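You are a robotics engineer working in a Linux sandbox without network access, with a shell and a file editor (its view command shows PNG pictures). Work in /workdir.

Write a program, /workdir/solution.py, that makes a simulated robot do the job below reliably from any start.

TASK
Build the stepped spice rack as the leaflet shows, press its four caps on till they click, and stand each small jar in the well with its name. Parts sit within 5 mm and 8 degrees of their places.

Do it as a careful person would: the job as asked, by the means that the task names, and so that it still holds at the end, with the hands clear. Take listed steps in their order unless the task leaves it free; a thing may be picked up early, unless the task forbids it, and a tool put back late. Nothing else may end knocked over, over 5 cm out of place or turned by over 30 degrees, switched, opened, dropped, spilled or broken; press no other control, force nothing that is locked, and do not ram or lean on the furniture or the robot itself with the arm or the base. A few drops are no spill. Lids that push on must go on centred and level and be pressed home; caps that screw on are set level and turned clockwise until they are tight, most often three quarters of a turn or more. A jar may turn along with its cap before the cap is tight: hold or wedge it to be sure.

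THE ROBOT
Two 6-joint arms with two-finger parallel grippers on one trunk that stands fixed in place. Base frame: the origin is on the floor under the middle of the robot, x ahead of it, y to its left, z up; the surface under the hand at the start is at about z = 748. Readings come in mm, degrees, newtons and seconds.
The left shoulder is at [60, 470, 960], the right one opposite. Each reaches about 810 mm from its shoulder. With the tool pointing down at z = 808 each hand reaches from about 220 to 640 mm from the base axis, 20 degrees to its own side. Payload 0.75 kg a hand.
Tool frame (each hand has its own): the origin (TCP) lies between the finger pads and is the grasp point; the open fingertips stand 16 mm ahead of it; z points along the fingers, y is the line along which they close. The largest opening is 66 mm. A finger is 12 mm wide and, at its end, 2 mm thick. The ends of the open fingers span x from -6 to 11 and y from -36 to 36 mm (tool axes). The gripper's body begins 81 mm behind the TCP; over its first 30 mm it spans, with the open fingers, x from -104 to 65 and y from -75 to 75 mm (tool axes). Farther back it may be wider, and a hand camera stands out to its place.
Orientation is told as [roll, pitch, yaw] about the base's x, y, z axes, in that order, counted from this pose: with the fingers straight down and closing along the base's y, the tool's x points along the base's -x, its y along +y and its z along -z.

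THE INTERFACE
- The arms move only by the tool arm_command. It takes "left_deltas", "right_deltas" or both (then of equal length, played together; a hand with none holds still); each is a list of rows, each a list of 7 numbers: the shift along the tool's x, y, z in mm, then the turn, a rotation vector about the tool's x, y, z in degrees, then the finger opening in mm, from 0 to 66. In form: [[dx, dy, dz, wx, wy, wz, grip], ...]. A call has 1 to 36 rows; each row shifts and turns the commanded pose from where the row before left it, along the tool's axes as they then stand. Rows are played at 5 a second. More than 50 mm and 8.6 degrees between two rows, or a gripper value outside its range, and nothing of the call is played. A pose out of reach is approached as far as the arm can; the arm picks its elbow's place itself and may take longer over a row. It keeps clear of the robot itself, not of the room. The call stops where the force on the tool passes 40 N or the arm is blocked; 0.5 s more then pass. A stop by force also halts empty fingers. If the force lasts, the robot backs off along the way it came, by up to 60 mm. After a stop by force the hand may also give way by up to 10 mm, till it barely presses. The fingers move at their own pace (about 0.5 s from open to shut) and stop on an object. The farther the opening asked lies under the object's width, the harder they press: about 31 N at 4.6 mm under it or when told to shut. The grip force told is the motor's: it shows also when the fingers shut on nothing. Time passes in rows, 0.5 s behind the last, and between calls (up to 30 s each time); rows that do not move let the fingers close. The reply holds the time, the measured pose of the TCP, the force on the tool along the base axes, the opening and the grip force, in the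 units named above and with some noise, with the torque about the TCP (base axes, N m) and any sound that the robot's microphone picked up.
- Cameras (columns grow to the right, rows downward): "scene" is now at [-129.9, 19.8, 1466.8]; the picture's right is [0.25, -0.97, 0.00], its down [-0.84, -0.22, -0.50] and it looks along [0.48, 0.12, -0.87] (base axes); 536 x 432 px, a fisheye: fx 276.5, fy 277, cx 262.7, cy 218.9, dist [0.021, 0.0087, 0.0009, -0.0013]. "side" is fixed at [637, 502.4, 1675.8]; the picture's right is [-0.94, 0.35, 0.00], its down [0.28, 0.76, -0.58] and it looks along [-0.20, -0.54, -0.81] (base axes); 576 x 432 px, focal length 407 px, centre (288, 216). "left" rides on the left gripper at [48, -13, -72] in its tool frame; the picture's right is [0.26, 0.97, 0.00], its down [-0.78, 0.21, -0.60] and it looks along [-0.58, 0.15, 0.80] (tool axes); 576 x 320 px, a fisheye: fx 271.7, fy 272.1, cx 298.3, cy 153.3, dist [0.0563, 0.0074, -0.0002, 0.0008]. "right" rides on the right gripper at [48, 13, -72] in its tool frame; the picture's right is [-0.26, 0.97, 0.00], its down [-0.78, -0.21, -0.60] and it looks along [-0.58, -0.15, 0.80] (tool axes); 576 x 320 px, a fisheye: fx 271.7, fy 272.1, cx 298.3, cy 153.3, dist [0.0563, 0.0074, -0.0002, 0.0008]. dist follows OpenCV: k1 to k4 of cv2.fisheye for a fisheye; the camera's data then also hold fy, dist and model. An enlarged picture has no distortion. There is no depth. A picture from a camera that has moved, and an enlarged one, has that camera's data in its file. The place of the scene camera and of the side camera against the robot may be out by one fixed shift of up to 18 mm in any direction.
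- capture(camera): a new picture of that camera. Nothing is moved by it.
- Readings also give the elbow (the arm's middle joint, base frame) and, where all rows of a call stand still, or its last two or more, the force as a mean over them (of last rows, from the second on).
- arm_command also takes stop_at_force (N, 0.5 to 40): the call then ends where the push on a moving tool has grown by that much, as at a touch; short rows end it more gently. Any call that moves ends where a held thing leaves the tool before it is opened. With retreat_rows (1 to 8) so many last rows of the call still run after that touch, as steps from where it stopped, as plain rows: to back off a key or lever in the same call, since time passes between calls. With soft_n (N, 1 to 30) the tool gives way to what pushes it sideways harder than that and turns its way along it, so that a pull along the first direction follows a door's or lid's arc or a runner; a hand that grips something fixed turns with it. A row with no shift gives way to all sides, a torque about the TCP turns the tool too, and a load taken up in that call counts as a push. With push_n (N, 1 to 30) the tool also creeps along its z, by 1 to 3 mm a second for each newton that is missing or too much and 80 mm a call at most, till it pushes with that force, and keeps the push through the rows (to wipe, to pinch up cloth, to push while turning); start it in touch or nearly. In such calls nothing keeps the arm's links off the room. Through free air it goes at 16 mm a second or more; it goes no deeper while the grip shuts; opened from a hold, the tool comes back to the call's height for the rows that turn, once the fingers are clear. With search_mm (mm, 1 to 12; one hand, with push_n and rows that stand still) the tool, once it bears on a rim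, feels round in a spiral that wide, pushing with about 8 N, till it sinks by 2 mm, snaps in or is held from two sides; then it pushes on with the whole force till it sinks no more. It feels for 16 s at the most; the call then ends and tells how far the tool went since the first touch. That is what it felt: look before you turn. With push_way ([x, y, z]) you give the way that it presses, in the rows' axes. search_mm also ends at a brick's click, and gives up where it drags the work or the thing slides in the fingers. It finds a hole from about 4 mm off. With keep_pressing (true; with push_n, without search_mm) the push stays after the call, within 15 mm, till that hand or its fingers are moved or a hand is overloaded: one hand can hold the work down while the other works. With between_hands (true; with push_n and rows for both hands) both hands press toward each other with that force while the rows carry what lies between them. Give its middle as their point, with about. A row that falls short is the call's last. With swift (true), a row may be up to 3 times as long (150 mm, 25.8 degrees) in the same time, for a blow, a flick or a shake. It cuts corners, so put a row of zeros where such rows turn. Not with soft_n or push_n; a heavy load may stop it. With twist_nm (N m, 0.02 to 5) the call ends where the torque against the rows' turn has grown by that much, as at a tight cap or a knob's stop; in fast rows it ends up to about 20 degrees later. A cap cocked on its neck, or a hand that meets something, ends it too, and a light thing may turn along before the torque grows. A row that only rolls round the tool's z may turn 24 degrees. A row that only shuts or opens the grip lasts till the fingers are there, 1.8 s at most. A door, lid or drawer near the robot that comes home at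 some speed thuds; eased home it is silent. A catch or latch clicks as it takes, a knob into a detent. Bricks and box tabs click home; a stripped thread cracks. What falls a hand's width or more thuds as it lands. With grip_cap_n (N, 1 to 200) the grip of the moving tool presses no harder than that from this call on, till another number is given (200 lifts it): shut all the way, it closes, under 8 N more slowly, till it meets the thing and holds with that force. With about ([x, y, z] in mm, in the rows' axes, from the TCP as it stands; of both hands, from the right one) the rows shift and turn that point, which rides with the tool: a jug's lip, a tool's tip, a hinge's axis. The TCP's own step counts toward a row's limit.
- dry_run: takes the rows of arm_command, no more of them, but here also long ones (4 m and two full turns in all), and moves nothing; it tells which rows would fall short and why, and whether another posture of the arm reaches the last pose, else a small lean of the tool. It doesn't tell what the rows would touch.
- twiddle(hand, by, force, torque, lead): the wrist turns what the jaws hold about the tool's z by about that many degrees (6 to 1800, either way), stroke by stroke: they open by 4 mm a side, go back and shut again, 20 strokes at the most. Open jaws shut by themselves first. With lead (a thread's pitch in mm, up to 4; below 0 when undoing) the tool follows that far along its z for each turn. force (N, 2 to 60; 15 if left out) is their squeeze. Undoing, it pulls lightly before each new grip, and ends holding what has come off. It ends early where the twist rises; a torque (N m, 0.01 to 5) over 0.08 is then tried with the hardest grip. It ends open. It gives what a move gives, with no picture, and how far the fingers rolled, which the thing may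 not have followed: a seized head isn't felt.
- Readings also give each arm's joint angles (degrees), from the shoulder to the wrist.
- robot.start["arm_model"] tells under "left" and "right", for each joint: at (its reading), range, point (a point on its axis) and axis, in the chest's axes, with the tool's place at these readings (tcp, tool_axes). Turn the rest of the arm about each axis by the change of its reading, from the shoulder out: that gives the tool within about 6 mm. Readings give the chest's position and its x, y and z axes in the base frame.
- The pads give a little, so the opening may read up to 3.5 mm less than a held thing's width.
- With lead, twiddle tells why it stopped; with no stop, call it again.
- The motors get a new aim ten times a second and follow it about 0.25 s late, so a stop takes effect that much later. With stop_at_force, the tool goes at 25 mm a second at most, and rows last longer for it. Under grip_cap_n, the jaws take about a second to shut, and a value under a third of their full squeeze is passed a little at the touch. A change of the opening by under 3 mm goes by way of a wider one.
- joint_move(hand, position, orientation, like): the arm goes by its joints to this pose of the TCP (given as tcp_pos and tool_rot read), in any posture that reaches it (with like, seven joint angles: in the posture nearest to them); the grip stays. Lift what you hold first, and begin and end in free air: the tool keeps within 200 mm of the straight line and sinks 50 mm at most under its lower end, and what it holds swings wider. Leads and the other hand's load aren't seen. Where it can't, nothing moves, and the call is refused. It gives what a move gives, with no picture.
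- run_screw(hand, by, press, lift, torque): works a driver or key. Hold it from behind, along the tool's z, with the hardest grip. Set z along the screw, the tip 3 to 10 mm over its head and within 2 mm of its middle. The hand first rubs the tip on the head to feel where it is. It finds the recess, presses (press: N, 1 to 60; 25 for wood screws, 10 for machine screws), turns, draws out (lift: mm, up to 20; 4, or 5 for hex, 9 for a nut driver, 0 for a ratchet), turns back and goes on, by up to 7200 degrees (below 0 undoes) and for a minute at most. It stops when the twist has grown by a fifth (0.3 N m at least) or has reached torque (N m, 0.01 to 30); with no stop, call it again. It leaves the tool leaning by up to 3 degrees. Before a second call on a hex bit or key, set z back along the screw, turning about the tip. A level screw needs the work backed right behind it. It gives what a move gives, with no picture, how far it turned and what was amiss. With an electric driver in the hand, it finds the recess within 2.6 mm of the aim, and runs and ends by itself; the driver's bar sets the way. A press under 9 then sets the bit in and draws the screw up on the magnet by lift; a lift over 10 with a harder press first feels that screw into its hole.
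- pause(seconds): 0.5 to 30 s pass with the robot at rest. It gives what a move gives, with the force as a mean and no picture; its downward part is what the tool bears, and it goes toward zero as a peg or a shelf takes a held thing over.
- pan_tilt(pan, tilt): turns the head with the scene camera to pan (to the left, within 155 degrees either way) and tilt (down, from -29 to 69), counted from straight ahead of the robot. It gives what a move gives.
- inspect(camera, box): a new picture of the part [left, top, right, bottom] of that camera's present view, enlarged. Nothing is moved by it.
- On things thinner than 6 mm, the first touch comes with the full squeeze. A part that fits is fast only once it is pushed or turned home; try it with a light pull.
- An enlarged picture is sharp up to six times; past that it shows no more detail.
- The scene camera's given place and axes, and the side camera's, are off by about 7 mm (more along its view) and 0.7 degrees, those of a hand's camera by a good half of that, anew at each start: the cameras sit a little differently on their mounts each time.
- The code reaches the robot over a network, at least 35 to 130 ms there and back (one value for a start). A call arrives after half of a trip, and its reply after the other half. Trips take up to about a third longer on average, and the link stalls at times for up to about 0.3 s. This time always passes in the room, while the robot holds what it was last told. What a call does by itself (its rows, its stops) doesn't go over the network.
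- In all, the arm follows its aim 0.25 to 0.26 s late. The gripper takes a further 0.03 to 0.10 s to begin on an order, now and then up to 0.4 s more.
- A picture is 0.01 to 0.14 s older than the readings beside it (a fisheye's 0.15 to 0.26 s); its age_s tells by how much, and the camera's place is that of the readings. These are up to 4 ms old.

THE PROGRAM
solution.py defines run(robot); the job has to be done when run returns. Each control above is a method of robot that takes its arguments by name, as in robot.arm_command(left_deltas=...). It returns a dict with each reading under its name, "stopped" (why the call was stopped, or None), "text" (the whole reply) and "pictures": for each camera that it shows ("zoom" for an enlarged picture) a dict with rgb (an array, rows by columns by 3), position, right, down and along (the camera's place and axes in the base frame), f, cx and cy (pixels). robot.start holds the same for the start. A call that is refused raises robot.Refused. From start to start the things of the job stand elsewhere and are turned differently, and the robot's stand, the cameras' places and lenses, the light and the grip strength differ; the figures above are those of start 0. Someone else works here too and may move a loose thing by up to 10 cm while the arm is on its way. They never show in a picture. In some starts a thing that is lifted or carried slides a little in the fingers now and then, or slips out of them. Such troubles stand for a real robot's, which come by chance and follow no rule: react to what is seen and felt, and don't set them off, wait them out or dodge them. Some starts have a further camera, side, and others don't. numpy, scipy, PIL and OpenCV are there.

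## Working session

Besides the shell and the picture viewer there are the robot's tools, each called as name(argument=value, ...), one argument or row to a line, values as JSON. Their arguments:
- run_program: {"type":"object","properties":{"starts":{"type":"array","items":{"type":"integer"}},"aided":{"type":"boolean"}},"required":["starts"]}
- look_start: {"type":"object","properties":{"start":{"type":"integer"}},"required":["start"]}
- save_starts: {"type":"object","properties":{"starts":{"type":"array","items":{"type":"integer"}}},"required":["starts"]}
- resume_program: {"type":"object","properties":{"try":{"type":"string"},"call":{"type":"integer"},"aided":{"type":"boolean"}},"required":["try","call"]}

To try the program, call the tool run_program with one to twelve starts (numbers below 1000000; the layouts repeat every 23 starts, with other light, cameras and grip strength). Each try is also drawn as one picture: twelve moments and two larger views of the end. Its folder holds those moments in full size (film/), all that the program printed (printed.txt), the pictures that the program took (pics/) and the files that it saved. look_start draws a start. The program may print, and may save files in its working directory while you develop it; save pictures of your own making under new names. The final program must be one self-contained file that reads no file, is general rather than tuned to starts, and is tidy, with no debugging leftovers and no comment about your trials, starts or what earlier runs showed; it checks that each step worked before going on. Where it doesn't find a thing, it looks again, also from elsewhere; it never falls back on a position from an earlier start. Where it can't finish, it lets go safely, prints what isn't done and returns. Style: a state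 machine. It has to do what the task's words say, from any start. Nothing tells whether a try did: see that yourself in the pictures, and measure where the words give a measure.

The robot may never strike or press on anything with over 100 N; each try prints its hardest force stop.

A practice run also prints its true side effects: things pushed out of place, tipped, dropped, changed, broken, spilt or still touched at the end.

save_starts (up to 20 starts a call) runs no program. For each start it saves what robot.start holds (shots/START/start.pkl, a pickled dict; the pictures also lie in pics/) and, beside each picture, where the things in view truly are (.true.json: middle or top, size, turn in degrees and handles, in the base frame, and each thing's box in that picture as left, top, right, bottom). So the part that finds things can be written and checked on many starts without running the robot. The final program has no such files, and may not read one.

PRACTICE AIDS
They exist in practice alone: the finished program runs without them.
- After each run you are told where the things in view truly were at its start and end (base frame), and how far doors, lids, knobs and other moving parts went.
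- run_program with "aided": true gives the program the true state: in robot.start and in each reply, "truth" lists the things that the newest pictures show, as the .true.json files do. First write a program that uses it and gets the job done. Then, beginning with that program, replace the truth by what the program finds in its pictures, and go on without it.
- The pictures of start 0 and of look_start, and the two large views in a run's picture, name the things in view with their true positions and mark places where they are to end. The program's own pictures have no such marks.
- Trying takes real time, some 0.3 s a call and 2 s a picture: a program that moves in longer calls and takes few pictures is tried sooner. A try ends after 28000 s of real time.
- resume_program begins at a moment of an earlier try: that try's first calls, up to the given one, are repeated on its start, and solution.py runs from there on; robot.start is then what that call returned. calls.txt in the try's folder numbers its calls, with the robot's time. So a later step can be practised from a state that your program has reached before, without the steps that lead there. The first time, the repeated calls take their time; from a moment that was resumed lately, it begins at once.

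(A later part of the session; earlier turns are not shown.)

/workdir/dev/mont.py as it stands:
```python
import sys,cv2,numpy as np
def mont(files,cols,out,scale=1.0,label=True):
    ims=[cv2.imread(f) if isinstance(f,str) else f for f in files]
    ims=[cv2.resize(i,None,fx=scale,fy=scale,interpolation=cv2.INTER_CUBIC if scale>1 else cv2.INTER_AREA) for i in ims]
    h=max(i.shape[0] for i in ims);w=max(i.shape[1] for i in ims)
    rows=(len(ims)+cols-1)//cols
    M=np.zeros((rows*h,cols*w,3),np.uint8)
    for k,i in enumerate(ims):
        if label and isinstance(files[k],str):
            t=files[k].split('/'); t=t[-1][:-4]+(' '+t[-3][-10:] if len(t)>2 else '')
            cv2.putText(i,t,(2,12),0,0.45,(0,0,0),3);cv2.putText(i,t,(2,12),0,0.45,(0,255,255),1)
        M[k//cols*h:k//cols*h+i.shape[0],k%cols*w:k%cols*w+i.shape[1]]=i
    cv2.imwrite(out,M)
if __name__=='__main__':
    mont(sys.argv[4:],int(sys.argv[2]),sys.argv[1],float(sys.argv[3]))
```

run_program(
  starts=[0,3,13,1,2,4,5,6,7,8,9,10],
  aided=true,
)

```text
start 0: the program crashed; ended at 233 s after 119 calls; force stops 0; side effects: none; picture: runs/018_start0/film.png
truly, at the start (base frame, mm): spice rack plinth middle [550.0, -60.0, 770.0], turned -90.0 degrees; stepped side middle [385.0, 30.0, 822.0], turned 180.0 degrees; stepped side middle [385.0, -150.0, 822.0], turned 180.0 degrees; small salt jar middle [710.0, -348.0, 783.0], turned -72.0 degrees; small paprika jar middle [345.0, -324.0, 795.0], turned -6.0 degrees; small dill jar middle [337.0, -137.0, 795.0], turned -169.0 degrees; small turmeric jar middle [550.0, -280.0, 795.0], turned -81.0 degrees; small pepper jar middle [681.0, -483.0, 783.0], turned -95.0 degrees; light jar shelf middle [490.0, 210.0,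 767.0], turned 0.0 degrees; small cinnamon jar middle [598.0, -538.0, 768.0], turned -180.0 degrees; small poppy jar middle [505.0, -534.0, 783.0], turned 42.0 degrees; small curry jar middle [472.0, -296.0, 795.0], turned -166.0 degrees; small sumac jar middle [326.0, -439.0, 795.0], turned 131.0 degrees; small rose jar middle [515.0, -393.0, 795.0], turned 163.0 degrees; dark jar shelf middle [537.0, 336.0, 767.0], turned -11.0 degrees; notched rail middle [490.0, 143.0, 770.0], turned 0.0 degrees
truly, at the end (base frame, mm): spice rack plinth middle [548.0, -59.0, 770.0], turned -89.0 degrees; stepped side middle [547.0, 86.0, 830.0], turned -89.0 degrees; stepped side middle [550.0, -204.0, 836.0], turned -89.0 degrees; small salt jar middle [710.0, -348.0, 783.0], turned -72.0 degrees; small paprika jar middle [345.0, -324.0, 795.0], turned -6.0 degrees; small dill jar middle [337.0, -137.0, 795.0], turned -169.0 degrees; small turmeric jar middle [550.0, -280.0, 795.0], turned -81.0 degrees; small pepper jar middle [681.0, -483.0, 783.0], turned -95.0 degrees; light jar shelf middle [490.0, 213.0, 920.0], turned 1.0 degrees; small cinnamon jar middle [598.0, -538.0, 768.0], turned -180.0 degrees; small poppy jar middle [505.0, -534.0, 783.0], turned 42.0 degrees; small curry jar middle [472.0, -296.0, 795.0], turned -166.0 degrees; small sumac jar middle [326.0, -439.0, 795.0], turned 131.0 degrees; small rose jar middle [515.0, -393.0, 795.0], turned 163.0 degrees; dark jar shelf middle [537.0, 336.0, 767.0], turned -11.0 degrees; notched rail middle [490.0, 143.0, 770.0], turned 0.0 degrees
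Traceback (most recent call last):
  File "solution.py", line 89, in run
    shelf(W,L,[p for p in W.parts if 'light' in p.name][0],LOW_PEG,50,25,[(0,0),(0,0),(2,0),(0,2.5),(0,0)])
    ~~~~~^^^^^^^^^^^^^^^^^^^^^^^^^^^^^^^^^^^^^^^^^^^^^^^^^^^^^^^^^^^^^^^^^^^^^^^^^^^^^^^^^^^^^^^^^^^^^^^^^^
  File "solution.py", line 57, in shelf
    go(a,shifted(G,[0,0,110])@flip@a.grasp)
    ~~^^^^^^^^^^^^^^^^^^^^^^^^^^^^^^^^^^^^^
  File "/workdir/dev/exp.py", line 29, in go
    q=arm.calibration.joints(T); assert comfortable(q),q
                                        ~~~~~~~~~~~^^^
AssertionError: [nan nan nan nan nan nan]

start 3: the program crashed; ended at 239 s after 123 calls; force stops 0; side effects: none; picture: runs/018_start3/film.png
truly, at the start (base frame, mm): spice rack plinth middle [553.0, -26.0, 770.0], turned -91.0 degrees; stepped side middle [390.0, 67.0, 822.0], turned 179.0 degrees; stepped side middle [386.0, -113.0, 822.0], turned 179.0 degrees; small salt jar middle [333.0, -156.0, 795.0], turned -9.0 degrees; small paprika jar middle [427.0, -528.0, 783.0], turned -16.0 degrees; small dill jar middle [589.0, -512.0, 768.0], turned -1.0 degrees; small turmeric jar middle [410.0, -245.0, 795.0], turned 50.0 degrees; small pepper jar middle [730.0, -466.0, 768.0], turned 46.0 degrees; light jar shelf middle [498.0, 245.0, 767.0], turned -1.0 degrees; small cinnamon jar middle [619.0, -247.0, 795.0], turned -109.0 degrees; small poppy jar middle [622.0, -326.0, 795.0], turned -134.0 degrees; small curry jar middle [346.0, -324.0, 795.0], turned 81.0 degrees; small sumac jar middle [428.0, -313.0, 795.0], turned -172.0 degrees; small rose jar middle [311.0, -471.0, 783.0], turned -139.0 degrees; dark jar shelf middle [485.0, 418.0, 766.0], turned 26.0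 degrees; notched rail middle [497.0, 178.0, 770.0], turned -1.0 degrees
truly, at the end (base frame, mm): spice rack plinth middle [552.0, -26.0, 770.0], turned -91.0 degrees; stepped side middle [556.0, 119.0, 830.0], turned -91.0 degrees; stepped side middle [548.0, -171.0, 830.0], turned -91.0 degrees; small salt jar middle [333.0, -156.0, 795.0], turned -9.0 degrees; small paprika jar middle [427.0, -528.0, 783.0], turned -16.0 degrees; small dill jar middle [589.0, -512.0, 768.0], turned -1.0 degrees; small turmeric jar middle [410.0, -245.0, 795.0], turned 50.0 degrees; small pepper jar middle [730.0, -466.0, 768.0], turned 46.0 degrees; light jar shelf middle [498.0, 246.0, 925.0], turned -1.0 degrees; small cinnamon jar middle [619.0, -247.0, 795.0], turned -109.0 degrees; small poppy jar middle [622.0, -326.0, 795.0], turned -134.0 degrees; small curry jar middle [346.0, -324.0, 795.0], turned 81.0 degrees; small sumac jar middle [428.0, -313.0, 795.0], turned -172.0 degrees; small rose jar middle [311.0, -471.0, 783.0], turned -139.0 degrees; dark jar shelf middle [485.0, 418.0, 766.0], turned 26.0 degrees; notched rail middle [497.0, 178.0, 770.0], turned -1.0 degrees
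Traceback (most recent call last):
  File "solution.py", line 89, in run
    shelf(W,L,[p for p in W.parts if 'light' in p.name][0],LOW_PEG,50,25,[(0,0),(0,0),(2,0),(0,2.5),(0,0)])
    ~~~~~^^^^^^^^^^^^^^^^^^^^^^^^^^^^^^^^^^^^^^^^^^^^^^^^^^^^^^^^^^^^^^^^^^^^^^^^^^^^^^^^^^^^^^^^^^^^^^^^^^
  File "solution.py", line 57, in shelf
    go(a,shifted(G,[0,0,110])@flip@a.grasp)
    ~~^^^^^^^^^^^^^^^^^^^^^^^^^^^^^^^^^^^^^
  File "/workdir/dev/exp.py", line 29, in go
    q=arm.calibration.joints(T); assert comfortable(q),q
                                        ~~~~~~~~~~~^^^
AssertionError: [ 38.31  58.33  19.    19.52  87.86 -56.68]

start 13: the program crashed; ended at 210 s after 119 calls; force stops 1, the hardest at 40 N; side effects: none; picture: runs/018_start13/film.png
truly, at the start (base frame, mm): spice rack plinth middle [500.0, -10.0, 770.0], turned -90.0 degrees; stepped side middle [335.0, 80.0, 822.0], turned -180.0 degrees; stepped side middle [335.0, -100.0, 822.0], turned -180.0 degrees; small salt jar middle [504.0, -212.0, 795.0], turned -145.0 degrees; small paprika jar middle [507.0, -320.0, 795.0], turned 149.0 degrees; small dill jar middle [515.0, -503.0, 768.0], turned 1.0 degrees; small turmeric jar middle [398.0, -333.0, 795.0], turned 129.0 degrees; small pepper jar middle [354.0, -258.0, 795.0], turned -10.0 degrees; light jar shelf middle [440.0, 260.0, 767.0], turned 0.0 degrees; small cinnamon jar middle [520.0, -388.0, 795.0], turned 57.0 degrees; small poppy jar middle [585.0, -502.0, 768.0], turned -2.0 degrees; small curry jar middle [421.0, -414.0, 795.0], turned -173.0 degrees; small sumac jar middle [667.0, -342.0, 783.0], turned -36.0 degrees; small rose jar middle [665.0, -266.0, 783.0], turned -86.0 degrees; dark jar shelf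 middle [440.0, 350.0, 767.0], turned 0.0 degrees; notched rail middle [440.0, 193.0, 770.0], turned 0.0 degrees
truly, at the end (base frame, mm): spice rack plinth middle [497.0, -12.0, 770.0], turned -91.0 degrees; stepped side middle [506.0, 133.0, 837.0], turned -91.0 degrees; stepped side middle [493.0, -157.0, 830.0], turned -91.0 degrees; small salt jar middle [504.0, -212.0, 795.0], turned -145.0 degrees; small paprika jar middle [507.0, -320.0, 795.0], turned 149.0 degrees; small dill jar middle [515.0, -503.0, 768.0], turned 1.0 degrees; small turmeric jar middle [398.0, -333.0, 795.0], turned 129.0 degrees; small pepper jar middle [354.0, -258.0, 795.0], turned -10.0 degrees; light jar shelf middle [474.0, 228.0, 767.0], turned 0.0 degrees; small cinnamon jar middle [520.0, -388.0, 795.0], turned 57.0 degrees; small poppy jar middle [585.0, -502.0, 768.0], turned -2.0 degrees; small curry jar middle [421.0, -414.0, 795.0], turned -173.0 degrees; small sumac jar middle [667.0, -342.0, 783.0], turned -36.0 degrees; small rose jar middle [665.0, -266.0, 783.0], turned -86.0 degrees; dark jar shelf middle [440.0, 350.0, 767.0], turned 0.0 degrees; notched rail middle [440.0, 193.0, 770.0], turned 0.0 degrees
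Traceback (most recent call last):
  File "solution.py", line 89, in run
    shelf(W,L,[p for p in W.parts if 'light' in p.name][0],LOW_PEG,50,25,[(0,0),(0,0),(2,0),(0,2.5),(0,0)])
    ~~~~~^^^^^^^^^^^^^^^^^^^^^^^^^^^^^^^^^^^^^^^^^^^^^^^^^^^^^^^^^^^^^^^^^^^^^^^^^^^^^^^^^^^^^^^^^^^^^^^^^^
  File "solution.py", line 51, in shelf
    pick(W,a,S,g,66,40,1.5)
    ~~~~^^^^^^^^^^^^^^^^^^^
  File "solution.py", line 16, in pick
    a.grip(0); log('width',a.width,rel(T,a.tool))
    ~~~~~~^^^
  File "/workdir/dev/parts/p50_arm.py", line 189, in grip
    self.play([self.aim] * rows, **options)
    ~~~~~~~~~^^^^^^^^^^^^^^^^^^^^^^^^^^^^^^
  File "/workdir/dev/parts/p50_arm.py", line 156, in play
    raise Bumped(self.reply["stopped"])
lib.Bumped: stopped in row 1 (left hand): the force on the tool passed its limit at 40 N (the readings are from after the stop); the commanded pose is now the measured one

start 1: the program ran to its end; ended at 10 s after 15 calls; force stops 0; side effects: none; picture: runs/018_start1/film.png
truly, at the start (base frame, mm): spice rack plinth middle [514.0, 78.0, 770.0], turned -90.0 degrees; stepped side middle [349.0, 167.0, 822.0], turned -180.0 degrees; stepped side middle [350.0, -13.0, 822.0], turned -180.0 degrees; small salt jar middle [506.0, -382.0, 783.0], turned -123.0 degrees; small paprika jar middle [620.0, -225.0, 795.0], turned -132.0 degrees; small dill jar middle [455.0, -203.0, 795.0], turned 3.0 degrees; small turmeric jar middle [287.0, 65.0, 795.0], turned -44.0 degrees; small pepper jar middle [371.0, -305.0, 795.0], turned 55.0 degrees; light jar shelf middle [453.0, 348.0, 767.0], turned 0.0 degrees; small cinnamon jar middle [522.0, -140.0, 795.0], turned 112.0 degrees; small poppy jar middle [516.0, -216.0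, 795.0], turned -99.0 degrees; small curry jar middle [598.0, -308.0, 795.0], turned 105.0 degrees; small sumac jar middle [596.0, -381.0, 783.0], turned -46.0 degrees; small rose jar middle [370.0, -395.0, 783.0], turned -14.0 degrees; dark jar shelf middle [491.0, 481.0, 767.0], turned -11.0 degrees; notched rail middle [453.0, 281.0, 770.0], turned 0.0 degrees
truly, at the end (base frame, mm): spice rack plinth middle [514.0, 78.0, 770.0], turned -90.0 degrees; stepped side middle [349.0, 167.0, 822.0], turned -180.0 degrees; stepped side middle [350.0, -13.0, 822.0], turned -180.0 degrees; small salt jar middle [506.0, -382.0, 783.0], turned -123.0 degrees; small paprika jar middle [620.0, -225.0, 795.0], turned -132.0 degrees; small dill jar middle [455.0, -203.0, 795.0], turned 3.0 degrees; small turmeric jar middle [287.0, 65.0, 795.0], turned -44.0 degrees; small pepper jar middle [371.0, -305.0, 795.0], turned 55.0 degrees; light jar shelf middle [453.0, 348.0, 767.0], turned 0.0 degrees; small cinnamon jar middle [522.0, -140.0, 795.0], turned 112.0 degrees; small poppy jar middle [516.0, -216.0, 795.0], turned -99.0 degrees; small curry jar middle [598.0, -308.0, 795.0], turned 105.0 degrees; small sumac jar middle [596.0, -381.0, 783.0], turned -46.0 degrees; small rose jar middle [370.0, -395.0, 783.0], turned -14.0 degrees; dark jar shelf middle [491.0, 481.0, 767.0], turned -11.0 degrees; notched rail middle [453.0, 281.0, 770.0], turned 0.0 degrees

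start 2: the program ran to its end; ended at 9 s after 15 calls; force stops 0; side effects: none; picture: runs/018_start2/film.png
truly, at the start (base frame, mm): spice rack plinth middle [550.0, 40.0, 770.0], turned -90.0 degrees; stepped side middle [385.0, 130.0, 822.0], turned -180.0 degrees; stepped side middle [385.0, -50.0, 822.0], turned -180.0 degrees; small salt jar middle [425.0, -61.0, 795.0], turned -4.0 degrees; small paprika jar middle [550.0, -367.0, 795.0], turned 48.0 degrees; small dill jar middle [352.0, -386.0, 795.0], turned -44.0 degrees; small turmeric jar middle [328.0, -57.0, 795.0], turned 80.0 degrees; small pepper jar middle [621.0, -253.0, 795.0], turned -135.0 degrees; light jar shelf middle [490.0, 310.0, 767.0], turned 0.0 degrees; small cinnamon jar middle [701.0, -255.0, 783.0], turned -94.0 degrees; small poppy jar middle [715.0, -337.0, 783.0], turned 120.0 degrees; small curry jar middle [425.0, -302.0, 795.0], turned -86.0 degrees; small sumac jar middle [638.0, -180.0, 795.0], turned 139.0 degrees; small rose jar middle [509.0, -450.0, 783.0], turned 159.0 degrees; dark jar shelf middle [527.0, 481.0, 765.0], turned 6.0 degrees; notched rail middle [490.0, 243.0, 770.0], turned 0.0 degrees
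truly, at the end (base frame, mm): spice rack plinth middle [550.0, 40.0, 770.0], turned -90.0 degrees; stepped side middle [385.0, 130.0, 822.0], turned -180.0 degrees; stepped side middle [385.0, -50.0, 822.0], turned -180.0 degrees; small salt jar middle [425.0, -61.0, 795.0], turned -4.0 degrees; small paprika jar middle [550.0, -367.0, 795.0], turned 48.0 degrees; small dill jar middle [352.0, -386.0, 795.0], turned -44.0 degrees; small turmeric jar middle [328.0, -57.0, 795.0], turned 80.0 degrees; small pepper jar middle [621.0, -253.0, 795.0], turned -135.0 degrees; light jar shelf middle [490.0, 310.0, 767.0], turned 0.0 degrees; small cinnamon jar middle [701.0, -255.0, 783.0], turned -94.0 degrees; small poppy jar middle [715.0, -337.0, 783.0], turned 120.0 degrees; small curry jar middle [425.0, -302.0, 795.0], turned -86.0 degrees; small sumac jar middle [638.0, -180.0, 795.0], turned 139.0 degrees; small rose jar middle [509.0, -450.0, 783.0], turned 159.0 degrees; dark jar shelf middle [527.0, 481.0, 765.0], turned 6.0 degrees; notched rail middle [490.0, 243.0, 770.0], turned 0.0 degrees

start 4: the program ran to its end; ended at 10 s after 15 calls; force stops 0; side effects: none; picture: runs/018_start4/film.png
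truly, at the start (base frame, mm): spice rack plinth middle [500.0, 90.0, 770.0], turned -90.0 degrees; stepped side middle [335.0, 180.0, 822.0], turned -180.0 degrees; stepped side middle [335.0, 0.0, 822.0], turned -180.0 degrees; small salt jar middle [354.0, -260.0, 795.0], turned -175.0 degrees; small paprika jar middle [365.0, -188.0, 795.0], turned -171.0 degrees; small dill jar middle [446.0, -400.0, 768.0], turned 1.0 degrees; small turmeric jar middle [657.0, -243.0, 783.0], turned -159.0 degrees; small pepper jar middle [372.0, -48.0, 795.0], turned -90.0 degrees; light jar shelf middle [440.0, 360.0, 767.0], turned 0.0 degrees; small cinnamon jar middle [526.0, -272.0, 795.0], turned 155.0 degrees; small poppy jar middle [289.0, -78.0, 795.0], turned -144.0 degrees; small curry jar middle [498.0, -122.0, 795.0], turned -130.0 degrees; small sumac jar middle [298.0, -231.0, 795.0], turned 4.0 degrees; small rose jar middle [361.0, -394.0, 768.0], turned -1.0 degrees; dark jar shelf middle [477.0, 532.0, 765.0], turned 173.0 degrees; notched rail middle [440.0, 293.0, 770.0], turned 0.0 degrees
truly, at the end (base frame, mm): spice rack plinth middle [500.0, 90.0, 770.0], turned -90.0 degrees; stepped side middle [335.0, 180.0, 822.0], turned -180.0 degrees; stepped side middle [335.0, 0.0, 822.0], turned -180.0 degrees; small salt jar middle [354.0, -260.0, 795.0], turned -175.0 degrees; small paprika jar middle [365.0, -188.0, 795.0], turned -171.0 degrees; small dill jar middle [446.0, -400.0, 768.0], turned 1.0 degrees; small turmeric jar middle [657.0, -243.0, 783.0], turned -159.0 degrees; small pepper jar middle [372.0, -48.0, 795.0], turned -90.0 degrees; light jar shelf middle [440.0, 360.0, 767.0], turned 0.0 degrees; small cinnamon jar middle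 [526.0, -272.0, 795.0], turned 155.0 degrees; small poppy jar middle [289.0, -78.0, 795.0], turned -144.0 degrees; small curry jar middle [498.0, -122.0, 795.0], turned -130.0 degrees; small sumac jar middle [298.0, -231.0, 795.0], turned 4.0 degrees; small rose jar middle [361.0, -394.0, 768.0], turned -1.0 degrees; dark jar shelf middle [477.0, 532.0, 765.0], turned 173.0 degrees; notched rail middle [440.0, 293.0, 770.0], turned 0.0 degrees

start 5: the program ran to its end; ended at 13 s after 15 calls; force stops 0; side effects: none; picture: runs/018_start5/film.png
truly, at the start (base frame, mm): spice rack plinth middle [550.0, 40.0, 770.0], turned -90.0 degrees; stepped side middle [385.0, 130.0, 822.0], turned -180.0 degrees; stepped side middle [385.0, -50.0, 822.0], turned -180.0 degrees; small salt jar middle [623.0, -313.0, 795.0], turned -23.0 degrees; small paprika jar middle [410.0, -218.0, 795.0], turned 178.0 degrees; small dill jar middle [413.0, -342.0, 795.0], turned -163.0 degrees; small turmeric jar middle [508.0, -415.0, 783.0], turned -135.0 degrees; small pepper jar middle [386.0, -438.0, 783.0], turned -122.0 degrees; light jar shelf middle [490.0, 310.0, 767.0], turned 0.0 degrees; small cinnamon jar middle [577.0, -169.0, 795.0], turned 129.0 degrees; small poppy jar middle [611.0, -246.0, 795.0], turned 126.0 degrees; small curry jar middle [577.0, -435.0, 783.0], turned 160.0 degrees; small sumac jar middle [483.0, -323.0, 795.0], turned -64.0 degrees; small rose jar middle [724.0, -404.0, 768.0], turned 77.0 degrees; dark jar shelf middle [526.0, 396.0, 767.0], turned 6.0 degrees; notched rail middle [490.0, 243.0, 770.0], turned 0.0 degrees
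truly, at the end (base frame, mm): spice rack plinth middle [550.0, 40.0, 770.0], turned -90.0 degrees; stepped side middle [385.0, 130.0, 822.0], turned -180.0 degrees; stepped side middle [385.0, -50.0, 822.0], turned -180.0 degrees; small salt jar middle [623.0, -313.0, 795.0], turned -23.0 degrees; small paprika jar middle [410.0, -218.0, 795.0], turned 178.0 degrees; small dill jar middle [413.0, -342.0, 795.0], turned -163.0 degrees; small turmeric jar middle [508.0, -415.0, 783.0], turned -135.0 degrees; small pepper jar middle [386.0, -438.0, 783.0], turned -122.0 degrees; light jar shelf middle [490.0, 310.0, 767.0], turned 0.0 degrees; small cinnamon jar middle [577.0, -169.0, 795.0], turned 129.0 degrees; small poppy jar middle [611.0, -246.0, 795.0], turned 126.0 degrees; small curry jar middle [577.0, -435.0, 783.0], turned 160.0 degrees; small sumac jar middle [483.0, -323.0, 795.0], turned -64.0 degrees; small rose jar middle [724.0, -404.0, 768.0], turned 77.0 degrees; dark jar shelf middle [526.0, 396.0, 767.0], turned 6.0 degrees; notched rail middle [490.0, 243.0, 770.0], turned 0.0 degrees

start 6: the program ran to its end; ended at 10 s after 15 calls; force stops 0; side effects: none; picture: runs/018_start6/film.png
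truly, at the start (base frame, mm): spice rack plinth middle [500.0, 90.0, 770.0], turned -90.0 degrees; stepped side middle [335.0, 180.0, 822.0], turned -180.0 degrees; stepped side middle [335.0, 0.0, 822.0], turned -180.0 degrees; small salt jar middle [278.0, -91.0, 795.0], turned 69.0 degrees; small paprika jar middle [348.0, -388.0, 768.0], turned 180.0 degrees; small dill jar middle [526.0, -109.0, 795.0], turned 169.0 degrees; small turmeric jar middle [433.0, -209.0, 795.0], turned -115.0 degrees; small pepper jar middle [277.0, 47.0, 795.0], turned -84.0 degrees; light jar shelf middle [440.0, 360.0, 767.0], turned 0.0 degrees; small cinnamon jar middle [535.0, -403.0, 768.0], turned -4.0 degrees; small poppy jar middle [678.0, -215.0, 768.0], turned -91.0 degrees; small curry jar middle [437.0, -384.0, 783.0], turned 68.0 degrees; small sumac jar middle [531.0, -198.0, 795.0], turned 129.0 degrees; small rose jar middle [646.0, -281.0, 783.0], turned -78.0 degrees; dark jar shelf middle [441.0, 497.0, 767.0], turned -3.0 degrees; notched rail middle [440.0, 293.0, 770.0], turned 0.0 degrees
truly, at the end (base frame, mm): spice rack plinth middle [500.0, 90.0, 770.0], turned -90.0 degrees; stepped side middle [335.0, 180.0, 822.0], turned -180.0 degrees; stepped side middle [335.0, 0.0, 822.0], turned -180.0 degrees; small salt jar middle [278.0, -91.0, 795.0], turned 69.0 degrees; small paprika jar middle [348.0, -388.0, 768.0], turned 180.0 degrees; small dill jar middle [526.0, -109.0, 795.0], turned 169.0 degrees; small turmeric jar middle [433.0, -209.0, 795.0], turned -115.0 degrees; small pepper jar middle [277.0, 47.0, 795.0], turned -84.0 degrees; light jar shelf middle [440.0, 360.0, 767.0], turned 0.0 degrees; small cinnamon jar middle [535.0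, -403.0, 768.0], turned -4.0 degrees; small poppy jar middle [678.0, -215.0, 768.0], turned -91.0 degrees; small curry jar middle [437.0, -384.0, 783.0], turned 68.0 degrees; small sumac jar middle [531.0, -198.0, 795.0], turned 129.0 degrees; small rose jar middle [646.0, -281.0, 783.0], turned -78.0 degrees; dark jar shelf middle [441.0, 497.0, 767.0], turned -3.0 degrees; notched rail middle [440.0, 293.0, 770.0], turned 0.0 degrees

start 7: the program ran to its end; ended at 9 s after 15 calls; force stops 0; side effects: none; picture: runs/018_start7/film.png
truly, at the start (base frame, mm): spice rack plinth middle [550.0, -60.0, 770.0], turned -90.0 degrees; stepped side middle [385.0, 30.0, 822.0], turned -180.0 degrees; stepped side middle [385.0, -150.0, 822.0], turned -180.0 degrees; small salt jar middle [422.0, -279.0, 795.0], turned 177.0 degrees; small paprika jar middle [499.0, -546.0, 783.0], turned -103.0 degrees; small dill jar middle [610.0, -555.0, 768.0], turned -180.0 degrees; small turmeric jar middle [326.0, -170.0, 795.0], turned -91.0 degrees; small pepper jar middle [551.0, -426.0, 795.0], turned -97.0 degrees; light jar shelf middle [490.0, 210.0, 767.0], turned 0.0 degrees; small cinnamon jar middle [709.0, -354.0, 783.0], turned 104.0 degrees; small poppy jar middle [579.0, -295.0, 795.0], turned 120.0 degrees; small curry jar middle [690.0, -419.0, 783.0], turned -128.0 degrees; small sumac jar middle [362.0, -416.0, 795.0], turned 109.0 degrees; small rose jar middle [447.0, -554.0, 768.0], turned -177.0 degrees; dark jar shelf middle [475.0, 385.0, 766.0], turned -150.0 degrees; notched rail middle [490.0, 143.0, 770.0], turned 0.0 degrees
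truly, at the end (base frame, mm): spice rack plinth middle [550.0, -60.0, 770.0], turned -90.0 degrees; stepped side middle [385.0, 30.0, 822.0], turned -180.0 degrees; stepped side middle [385.0, -150.0, 822.0], turned -180.0 degrees; small salt jar middle [422.0, -279.0, 795.0], turned 177.0 degrees; small paprika jar middle [499.0, -546.0, 783.0], turned -103.0 degrees; small dill jar middle [610.0, -555.0, 768.0], turned -180.0 degrees; small turmeric jar middle [326.0, -170.0, 795.0], turned -91.0 degrees; small pepper jar middle [551.0, -426.0, 795.0], turned -97.0 degrees; light jar shelf middle [490.0, 210.0, 767.0], turned 0.0 degrees; small cinnamon jar middle [709.0, -354.0, 783.0], turned 104.0 degrees; small poppy jar middle [579.0, -295.0, 795.0], turned 120.0 degrees; small curry jar middle [690.0, -419.0, 783.0], turned -128.0 degrees; small sumac jar middle [362.0, -416.0, 795.0], turned 109.0 degrees; small rose jar middle [447.0, -554.0, 768.0], turned -177.0 degrees; dark jar shelf middle [475.0, 385.0, 766.0], turned -150.0 degrees; notched rail middle [490.0, 143.0, 770.0], turned 0.0 degrees

start 8: the program ran to its end; ended at 10 s after 15 calls; force stops 0; side effects: none; picture: runs/018_start8/film.png
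truly, at the start (base frame, mm): spice rack plinth middle [550.0, 40.0, 770.0], turned -90.0 degrees; stepped side middle [385.0, 130.0, 822.0], turned -180.0 degrees; stepped side middle [385.0, -50.0, 822.0], turned -180.0 degrees; small salt jar middle [470.0, -444.0, 783.0], turned 93.0 degrees; small paprika jar middle [559.0, -171.0, 795.0], turned 16.0 degrees; small dill jar middle [622.0, -419.0, 783.0], turned 37.0 degrees; small turmeric jar middle [459.0, -187.0, 795.0], turned -95.0 degrees; small pepper jar middle [354.0, -422.0, 783.0], turned -66.0 degrees; light jar shelf middle [490.0, 310.0, 767.0], turned 0.0 degrees; small cinnamon jar middle [592.0, -321.0, 795.0], turned -131.0 degrees; small poppy jar middle [699.0, -375.0, 783.0], turned -65.0 degrees; small curry jar middle [476.0, -376.0, 795.0], turned 79.0 degrees; small sumac jar middle [697.0, -283.0, 783.0], turned -139.0 degrees; small rose jar middle [548.0, -435.0, 783.0], turned 146.0 degrees; dark jar shelf middle [474.0, 415.0, 767.0], turned -170.0 degrees; notched rail middle [490.0, 243.0, 770.0], turned 0.0 degrees
truly, at the end (base frame, mm): spice rack plinth middle [550.0, 40.0, 770.0], turned -90.0 degrees; stepped side middle [385.0, 130.0, 822.0], turned -180.0 degrees; stepped side middle [385.0, -50.0, 822.0], turned -180.0 degrees; small salt jar middle [470.0, -444.0, 783.0], turned 93.0 degrees; small paprika jar middle [559.0, -171.0, 795.0], turned 16.0 degrees; small dill jar middle [622.0, -419.0, 783.0], turned 37.0 degrees; small turmeric jar middle [459.0, -187.0, 795.0], turned -95.0 degrees; small pepper jar middle [354.0, -422.0, 783.0], turned -66.0 degrees; light jar shelf middle [490.0, 310.0, 767.0], turned 0.0 degrees; small cinnamon jar middle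 [592.0, -321.0, 795.0], turned -131.0 degrees; small poppy jar middle [699.0, -375.0, 783.0], turned -65.0 degrees; small curry jar middle [476.0, -376.0, 795.0], turned 79.0 degrees; small sumac jar middle [697.0, -283.0, 783.0], turned -139.0 degrees; small rose jar middle [548.0, -435.0, 783.0], turned 146.0 degrees; dark jar shelf middle [474.0, 415.0, 767.0], turned -170.0 degrees; notched rail middle [490.0, 243.0, 770.0], turned 0.0 degrees

start 9: the program ran to its end; ended at 12 s after 15 calls; force stops 0; side effects: none; picture: runs/018_start9/film.png
truly, at the start (base frame, mm): spice rack plinth middle [551.0, -6.0, 770.0], turned -89.0 degrees; stepped side middle [384.0, 80.0, 822.0], turned -179.0 degrees; stepped side middle [388.0, -100.0, 822.0], turned -179.0 degrees; small salt jar middle [530.0, -462.0, 783.0], turned 70.0 degrees; small paprika jar middle [627.0, -299.0, 795.0], turned -98.0 degrees; small dill jar middle [686.0, -453.0, 783.0], turned 180.0 degrees; small turmeric jar middle [327.0, -60.0, 795.0], turned 119.0 degrees; small pepper jar middle [615.0, -499.0, 768.0], turned -179.0 degrees; light jar shelf middle [485.0, 262.0, 767.0], turned 1.0 degrees; small cinnamon jar middle [626.0, -225.0, 795.0], turned -107.0 degrees; small poppy jar middle [512.0, -292.0, 795.0], turned -78.0 degrees; small curry jar middle [449.0, -544.0, 783.0], turned 0.0 degrees; small sumac jar middle [511.0, -378.0, 795.0], turned -169.0 degrees; small rose jar middle [691.0, -344.0, 783.0], turned -67.0 degrees; dark jar shelf middle [484.0, 352.0, 767.0], turned 1.0 degrees; notched rail middle [487.0, 195.0, 770.0], turned 1.0 degrees
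truly, at the end (base frame, mm): spice rack plinth middle [551.0, -6.0, 770.0], turned -89.0 degrees; stepped side middle [384.0, 80.0, 822.0], turned -179.0 degrees; stepped side middle [388.0, -100.0, 822.0], turned -179.0 degrees; small salt jar middle [530.0, -462.0, 783.0], turned 70.0 degrees; small paprika jar middle [627.0, -299.0, 795.0], turned -98.0 degrees; small dill jar middle [686.0, -453.0, 783.0], turned 180.0 degrees; small turmeric jar middle [327.0, -60.0, 795.0], turned 119.0 degrees; small pepper jar middle [615.0, -499.0, 768.0], turned -179.0 degrees; light jar shelf middle [485.0, 262.0, 767.0], turned 1.0 degrees; small cinnamon jar middle [626.0, -225.0, 795.0], turned -107.0 degrees; small poppy jar middle [512.0, -292.0, 795.0], turned -78.0 degrees; small curry jar middle [449.0, -544.0, 783.0], turned 0.0 degrees; small sumac jar middle [511.0, -378.0, 795.0], turned -169.0 degrees; small rose jar middle [691.0, -344.0, 783.0], turned -67.0 degrees; dark jar shelf middle [484.0, 352.0, 767.0], turned 1.0 degrees; notched rail middle [487.0, 195.0, 770.0], turned 1.0 degrees

start 10: the program ran to its end; ended at 9 s after 15 calls; force stops 0; side effects: none; picture: runs/018_start10/film.png
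truly, at the start (base frame, mm): spice rack plinth middle [543.0, -62.0, 770.0], turned -90.0 degrees; stepped side middle [378.0, 29.0, 822.0], turned 180.0 degrees; stepped side middle [377.0, -151.0, 822.0], turned 180.0 degrees; small salt jar middle [368.0, -388.0, 795.0], turned -179.0 degrees; small paprika jar middle [498.0, -265.0, 795.0], turned 106.0 degrees; small dill jar middle [320.0, -478.0, 795.0], turned -116.0 degrees; small turmeric jar middle [502.0, -350.0, 795.0], turned -167.0 degrees; small pepper jar middle [322.0, -67.0, 795.0], turned -101.0 degrees; light jar shelf middle [484.0, 209.0, 767.0], turned 0.0 degrees; small cinnamon jar middle [471.0, -430.0, 795.0], turned -145.0 degrees; small poppy jar middle [673.0, -337.0, 783.0], turned -93.0 degrees; small curry jar middle [403.0, -295.0, 795.0], turned 105.0 degrees; small sumac jar middle [550.0, -435.0, 795.0], turned -155.0 degrees; small rose jar middle [545.0, -561.0, 768.0], turned 176.0 degrees; dark jar shelf middle [548.0, 365.0, 767.0], turned 22.0 degrees; notched rail middle [484.0, 142.0, 770.0], turned 0.0 degrees
truly, at the end (base frame, mm): spice rack plinth middle [543.0, -62.0, 770.0], turned -90.0 degrees; stepped side middle [378.0, 29.0, 822.0], turned 180.0 degrees; stepped side middle [377.0, -151.0, 822.0], turned 180.0 degrees; small salt jar middle [368.0, -388.0, 795.0], turned -179.0 degrees; small paprika jar middle [498.0, -265.0, 795.0], turned 106.0 degrees; small dill jar middle [320.0, -478.0, 795.0], turned -116.0 degrees; small turmeric jar middle [502.0, -350.0, 795.0], turned -167.0 degrees; small pepper jar middle [322.0, -67.0, 795.0], turned -101.0 degrees; light jar shelf middle [484.0, 209.0, 767.0], turned 0.0 degrees; small cinnamon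 jar middle [471.0, -430.0, 795.0], turned -145.0 degrees; small poppy jar middle [673.0, -337.0, 783.0], turned -93.0 degrees; small curry jar middle [403.0, -295.0, 795.0], turned 105.0 degrees; small sumac jar middle [550.0, -435.0, 795.0], turned -155.0 degrees; small rose jar middle [545.0, -561.0, 768.0], turned 176.0 degrees; dark jar shelf middle [548.0, 365.0, 767.0], turned 22.0 degrees; notched rail middle [484.0, 142.0, 770.0], turned 0.0 degrees
```

```bash
cd /workdir; for s in 0 3 13; do echo == $s; cut -c1-190 runs/018_start$s/log.txt | grep -v ' cal sup 0.[789]'; done
```

```text
== 0
1 head sup 0.86 1340 [-0.24  0.21  1.52  0.01  0.05  0.  ] [0.17 0.36 0.   0.   0.   0.06] [-0.02  0.25  0.    0.    0.    0.01]
10 pre sup 0.86 228 [ 0.43 -0.43 -0.86 -0.17 -0.1  -0.12] [-0.16 -0.65  0.    0.4   0.   -0.01]
at [ 1.76  1.42 -0.38  0.03 -0.07 -0.26]
width 9.3 [ 0.94  0.53  0.24 -0.07  0.04 -0.26]
11 held sup 0.80 344 [ 1.24 -0.04  0.16  0.06  0.35 -0.01] [ 0.77  0.07  0.54 -0.39  0.19 -0.09]
grasp [ 1.07 -0.33  1.01 -0.31  0.41 -0.28] 9.3
12 hover sup 0.82 438 [-0.51  0.79  1.87 -0.24 -0.57 -0.3 ] [ 0.9   0.45 -1.13 -0.37 -0.81 -0.49] [ 0.04 -0.07  0.    0.    0.    0.08]
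  seen [ 7.79  1.29 13.73 -0.51 -5.2  -0.77] grasp [ 1.49 -0.74 -0.46 -0.87  1.22 -0.58]
down [ 5.66  0.02 -6.63  0.13 -3.93 -0.12] [ 2.6 -1.5  2.6]
   drag [-1.47  0.22 -9.87 -0.19 -4.25  0.18] [ 19.9 -18.1  -3.7]
   level [ -2.08   0.09 -11.25  -0.04  -0.63   0.09] [-1.5  0.7  7.6]
13 rack sup 0.81 230 [-0.14  0.02 -2.16  0.06  0.06  0.31] [-1.7   0.55  0.    0.    0.    0.54]
14 after sup 0.82 595 [-0.38  0.51  0.25 -0.06  0.07 -0.15] [-0.17 -0.09  0.45 -0.18  0.05 -0.22]
seen [ -0.17  -0.08 -11.55  -0.18   0.05  -0.22]
23 pre sup 0.82 202 [-1.05 -2.31 -1.74  0.02  0.48 -0.15] [ 0.02 -0.02  0.    0.29  0.   -0.32]
at [ 1.51 -0.1  -0.86 -0.23  0.02 -0.29]
width 9.0 [ 1.02 -0.47  0.82 -0.1  -0.18 -0.19]
24 held sup 0.88 339 [ 0.75  0.16 -0.39 -0.11  0.3  -0.13] [-0.6  -0.06  0.22 -0.14 -0.01  0.4 ]
grasp [ 1.06  0.13  1.16 -0.01 -0.03  0.19] 9.0
25 hover sup 0.84 327 [-0.33  0.02  0.35  0.09 -0.13 -0.15] [ 0.37 -0.3  -1.13 -0.29 -0.02  0.19] [ 0.3   0.15  0.    0.    0.   -0.14]
  seen [ 4.71  0.4  12.67 -0.25 -3.97  0.31] grasp [ 1.04  0.42 -0.12 -0.24 -0.02  0.46]
down [ 6.79  1.52 -5.08  0.17 -4.24 -0.22] [2.5 0.8 5.1]
   sweep 0 [ 6.03  0.77 -7.84 -0.02 -4.34 -0.09] [14.5  9.2 -2.9]
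   drag [-2.33  0.34 -8.37 -0.04 -4.46 -0.2 ] [15.1  8.1 -2.3]
   level [ -0.9   -0.05 -10.     0.06  -0.72   0.22] [-3.2 -1.4 10.6]
26 rack sup 0.67 126 [ 0.73  0.44 -0.9   0.08 -0.13 -0.27] [ 1.04 -0.27  0.    0.    0.   -0.56]
27 after sup 0.87 470 [-1.   -0.87  0.02  0.1   0.05  0.29] [-4.73 -0.    6.09 -0.27  4.77  0.45]
seen [-4.73 -0.   -5.91 -0.27  4.77  0.45]
CHECKPOINT sides 94
28 pre sup 0.88 238 [ 1.24 -0.87  1.43 -0.23 -0.09 -0.11] [ 0.73  0.14  0.   -0.13  0.    0.01]
at [ 1.15 -0.31 -1.33 -0.19 -0.07 -0.11]
width 55.6 [-0.33 -0.81 -0.95  0.08 -0.18 -0.38]
29 held sup 0.78 514 [-1.34  0.19 -1.75  0.18  0.02 -0.07] [ 2.29  0.16  1.65 -0.02 -0.17 -0.02]
grasp [ 2.37 -0.97 -0.21  0.05 -0.01 -0.38] 55.6
== 3
1 head sup 0.88 1213 [-1.07  0.1  -0.14 -0.01 -0.07  0.02] [ 0.54  0.42  0.    0.    0.   -0.03] [-0.15 -0.04  0.    0.    0.   -0.16]
10 pre sup 0.84 247 [-0.21 -0.14  1.13 -0.13 -0.36  0.05] [-0.06 -0.23  0.    0.19  0.   -0.23]
at [ 0.7   1.81  1.61 -0.06 -0.29 -0.41]
width 9.1 [-0.57  1.04  2.28 -0.05 -0.28 -0.41]
11 held sup 0.81 324 [ 0.42 -0.98  0.07 -0.1   0.37 -0.02] [ 0.67 -0.89  1.86  0.16 -0.36  0.53]
grasp [ 0.98  0.29  3.76  0.45 -0.45 -0.04] 9.1
12 hover sup 0.88 424 [ 0.53  0.82 -0.5  -0.08 -0.06 -0.04] [-0.16  0.63  0.66 -0.35  0.19 -0.58] [-0.09 -0.03  0.    0.    0.   -0.17]
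  seen [ 3.62  3.54 12.43 -0.19 -3.74 -0.4 ] grasp [ 1.18 -0.24  4.12 -0.12 -0.64 -0.4 ]
down [ 7.75  3.44 -4.75  0.22 -4.25 -0.14] [-1.4  1.5  8.4]
   sweep 0 [ 8.74  2.29 -5.19 -0.33 -4.59  0.24] [-13.7  11.8   6.8]
   sweep 1 [ 7.95  1.28 -5.27 -0.14 -4.5   0.41] [ 16.  -12.7  -1.1]
   sweep 2 [ 9.26  0.75 -5.29 -0.33 -4.59  0.33] [-12.2  10.9   5.4]
   sweep 3 [ 7.86  1.3  -5.02 -0.05 -4.41  0.15] [ 15.9 -12.7  -1.8]
   drag [ 0.43  5.21 -5.56  0.03 -4.72  0.23] [ 15.8 -11.9  -2.5]
   level [ 1.59  0.29 -1.3  -0.28 -1.7  -0.12] [-16.5  11.6  18. ]
13 rack sup 0.78 152 [-0.21  0.47  0.38  0.08 -0.24  0.03] [-0.86 -0.77  0.    0.    0.   -0.07]
14 after sup 0.84 533 [-0.42  0.5   0.18 -0.11  0.16 -0.05] [-0.71  0.44  0.88  0.03  0.39  0.15]
seen [ -0.72   0.42 -11.12   0.02   0.39   0.15]
15 cal sup 0.69 227 [-0.64 -3.35  2.07  2.34  1.02  0.33]
17 cal sup 0.66 179 [-2.18  0.8   0.89 -1.   -0.16  0.59]
22 cal sup 0.69 144 [-1.26  0.2   0.57 -0.38 -0.32  0.15]
23 pre sup 0.70 190 [ 0.81 -0.52 -1.33 -0.19  0.27  0.01] [-0.5  -0.12  0.    0.61  0.    0.1 ]
at [-0.46  0.35  1.01  0.08 -0.07  0.25]
width 9.2 [-0.81  0.55  2.47 -0.04 -0.37  0.15]
24 held sup 0.79 325 [ 1.19  0.07 -0.26  0.    0.31 -0.1 ] [ 1.2  -0.57  0.74 -0.81  0.34 -0.14]
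grasp [-0.06 -0.7   3.07 -0.41  0.45  0.08] 9.2
25 hover sup 0.87 282 [-0.79 -0.06  0.12  0.18 -0.3  -0.02] [ 0.52 -0.14 -2.08  0.01  1.1   0.48] [0.88 0.4  0.   0.   0.   0.29]
  seen [ 2.58 -3.39 12.68 -0.11 -3.3   0.11] grasp [-0.22 -0.55  0.94 -0.28 -0.64  0.54]
down [  4.11  -0.07 -10.45  -0.09  -4.24  -0.22] [3.  1.8 3.3]
   drag [-2.48 -0.21 -9.12 -0.03 -4.43 -0.33] [17.7 11.  -4.3]
   level [ -2.37  -0.87 -13.66   0.19  -0.47  -0.32] [-10.5  -7.7   6.5]
26 rack sup 0.76 162 [-0.17  0.85  0.31 -0.03 -0.12 -0.02] [-0.75  0.15  0.    0.    0.   -0.69]
27 after sup 0.77 426 [-1.04  0.27 -0.14 -0.1  -0.02  0.04] [-1.05 -0.87  0.78 -0.14 -0.07  0.1 ]
seen [ -1.03  -0.9  -11.22  -0.14  -0.07   0.1 ]
CHECKPOINT sides 98
28 pre sup 0.93 151 [ 0.26 -0.89 -0.22  0.04 -0.02  0.02] [ 0.2   0.25  0.    0.11  0.   -0.09]
at [ 0.09 -0.59  0.37  0.11 -0.02  0.23]
width 55.5 [-1.5  -0.25  1.22  0.14 -0.1  -0.14]
29 held sup 0.76 423 [-0.56 -0.68 -1.21  0.17 -0.17  0.09] [ 1.74  0.92  0.98 -0.08 -0.05  0.31]
grasp [ 0.42 -1.18  1.73  0.21 -0.04  0.17] 55.5
== 13
1 head sup 0.92 1373 [-0.8  -0.26  0.39  0.03 -0.03  0.01] [0.11 0.23 0.   0.   0.   0.03] [-0.13  0.11  0.    0.    0.   -0.01]
7 cal sup 0.48 182 [0. 0. 0. 0. 0. 0.]
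10 pre sup 0.80 218 [-2.77  4.35 -0.59 -0.29  0.4   1.38] [ 0.4   0.13  0.   -0.04  0.   -0.39]
at [-0.67  0.19  0.01 -0.04  0.01 -0.1 ]
width 9.2 [-1.33 -0.11  0.25 -0.17  0.01 -0.2 ]
11 held sup 0.84 332 [-0.46 -1.34 -0.24 -0.02  0.05 -0.03] [-0.2  -1.76 -0.18 -0.43  0.09  0.49]
grasp [ 0.27  0.2  -0.57 -0.07  0.45  0.28] 9.2
12 hover sup 0.89 468 [-0.44  0.15  0.41  0.27 -0.25 -0.37] [-1.44  0.03 -0.2   0.09  0.33  0.37] [-0.17 -0.19  0.    0.    0.   -0.06]
  seen [ 6.1   0.48 18.2   0.26 -4.26  0.57] grasp [-1.24  0.19  0.56  0.17  0.13  0.55]
down [12.48 -3.    7.88 -0.79 -5.75 -0.43] [-1.3 -0.3 20. ]
   sweep 0 [13.34 -3.65  7.22 -0.97 -6.05 -0.2 ] [-13.7  10.9  19. ]
   sweep 1 [13.42 -2.61  7.67 -1.22 -5.84 -0.02] [ 7.7 -7.   7.8]
   sweep 2 [13.87 -2.93  7.28 -0.87 -5.75 -0.27] [-12.4  10.6  18.2]
   sweep 3 [14.47 -2.45  7.04 -1.23 -6.04 -0.12] [ 9.  -7.6  7.9]
   drag [ 8.7  -2.16  6.28 -1.46 -6.24  0.49] [11.2 -8.   7.4]
   level [ 6.23 -5.29 10.7  -1.05 -2.83 -0.98] [-12.8   8.5  29.2]
13 rack sup 0.71 159 [-0.15 -0.85 -1.15 -0.02 -0.28  0.56] [-0.27 -0.62  0.    0.    0.   -0.39]
14 after sup 0.81 511 [-0.56  1.41  0.63 -0.14  0.31 -0.34] [ 0.45 -1.75 -3.72 -0.82  0.76  0.17]
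seen [  0.46  -1.75 -15.72  -0.83   0.75   0.17]
17 cal sup 0.43 84 [0. 0. 0. 0. 0. 0.]
19 cal sup 0.36 68 [0. 0. 0. 0. 0. 0.]
20 cal sup 0.38 104 [0. 0. 0. 0. 0. 0.]
21 cal sup 0.41 83 [0. 0. 0. 0. 0. 0.]
22 cal sup 0.55 117 [0. 0. 0. 0. 0. 0.]
23 pre sup 0.50 79 [0. 0. 0. 0. 0. 0.] [0. 0. 0. 0. 0. 0.]
at [ 0.17  0.12 -0.18  0.01  0.12 -0.1 ]
width 9.1 [-0.14  0.51  0.25 -0.06  0.01  0.  ]
24 held sup 0.81 225 [-1.6   1.75 -0.65  0.17 -0.86  0.36] [ 0.34 -1.41 -0.4  -0.06 -0.29  0.18]
grasp [0.37 0.83 0.72 0.51 0.13 0.08] 9.1
25 hover sup 0.72 278 [-1.12  0.14 -2.39  0.45 -0.4   0.7 ] [-0.2  -0.31  0.25 -0.83 -0.32 -0.35] [0.94 0.45 0.   0.   0.   0.42]
  seen [ 3.11  0.17 12.13 -0.36 -4.93 -0.38] grasp [-0.15  1.15  0.96 -0.2   0.54  0.02]
down [ 5.25 -0.57 -8.35 -0.21 -3.94 -0.08] [-1.3 -0.7  3.4]
   drag [ 0.13 -1.   -9.24  0.3  -4.45 -0.68] [14.1 11.2 -3.1]
   level [ -2.72  -0.92 -16.4    0.15  -0.02  -0.8 ] [-8.3 -8.   1.7]
26 rack sup 0.76 151 [-1.9   2.02 -0.38 -0.16  0.35 -0.55] [-7.4  -3.91  0.    0.    0.   -0.35]
27 after sup 0.69 337 [ 0.03  2.65  1.35 -0.35  0.12 -0.06] [ 1.56  1.38 -0.14 -0.23 -0.39 -0.93]
seen [  1.55   1.39 -12.14  -0.23  -0.39  -0.93]
CHECKPOINT sides 98
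28 pre sup 0.90 254 [ 0.08 -0.13  0.77  0.1   0.3  -0.  ] [ 0.3  -0.08  0.   -0.06  0.    0.01]
at [-8.5  -7.75 -8.87  1.21 -1.35 -0.38]
```

```bash
cd /workdir; cd runs/018_start13; tail -8 calls.txt; ls film; python3 ../../dev/mont.py ../../v/a.png 3 0.9 fit028.jpg film/10_* film/11_* fit007.jpg fit017.jpg fit023.jpg; python3 ../../dev/mont.py ../../v/b.png 1 1 fit012.jpg fit014.jpg
```

```text
112 190.9 s arm_command
113 196.1 s arm_command
114 201.7 s arm_command
115 205.1 s arm_command
116 206.4 s arm_command
117 206.4 s capture
118 208.8 s arm_command
119 209.8 s arm_command
00_0s.png
01_8s.png
02_13s.png
03_37s.png
04_58s.png
05_76s.png
06_89s.png
07_109s.png
08_132s.png
09_160s.png
10_181s.png
11_210s.png
```

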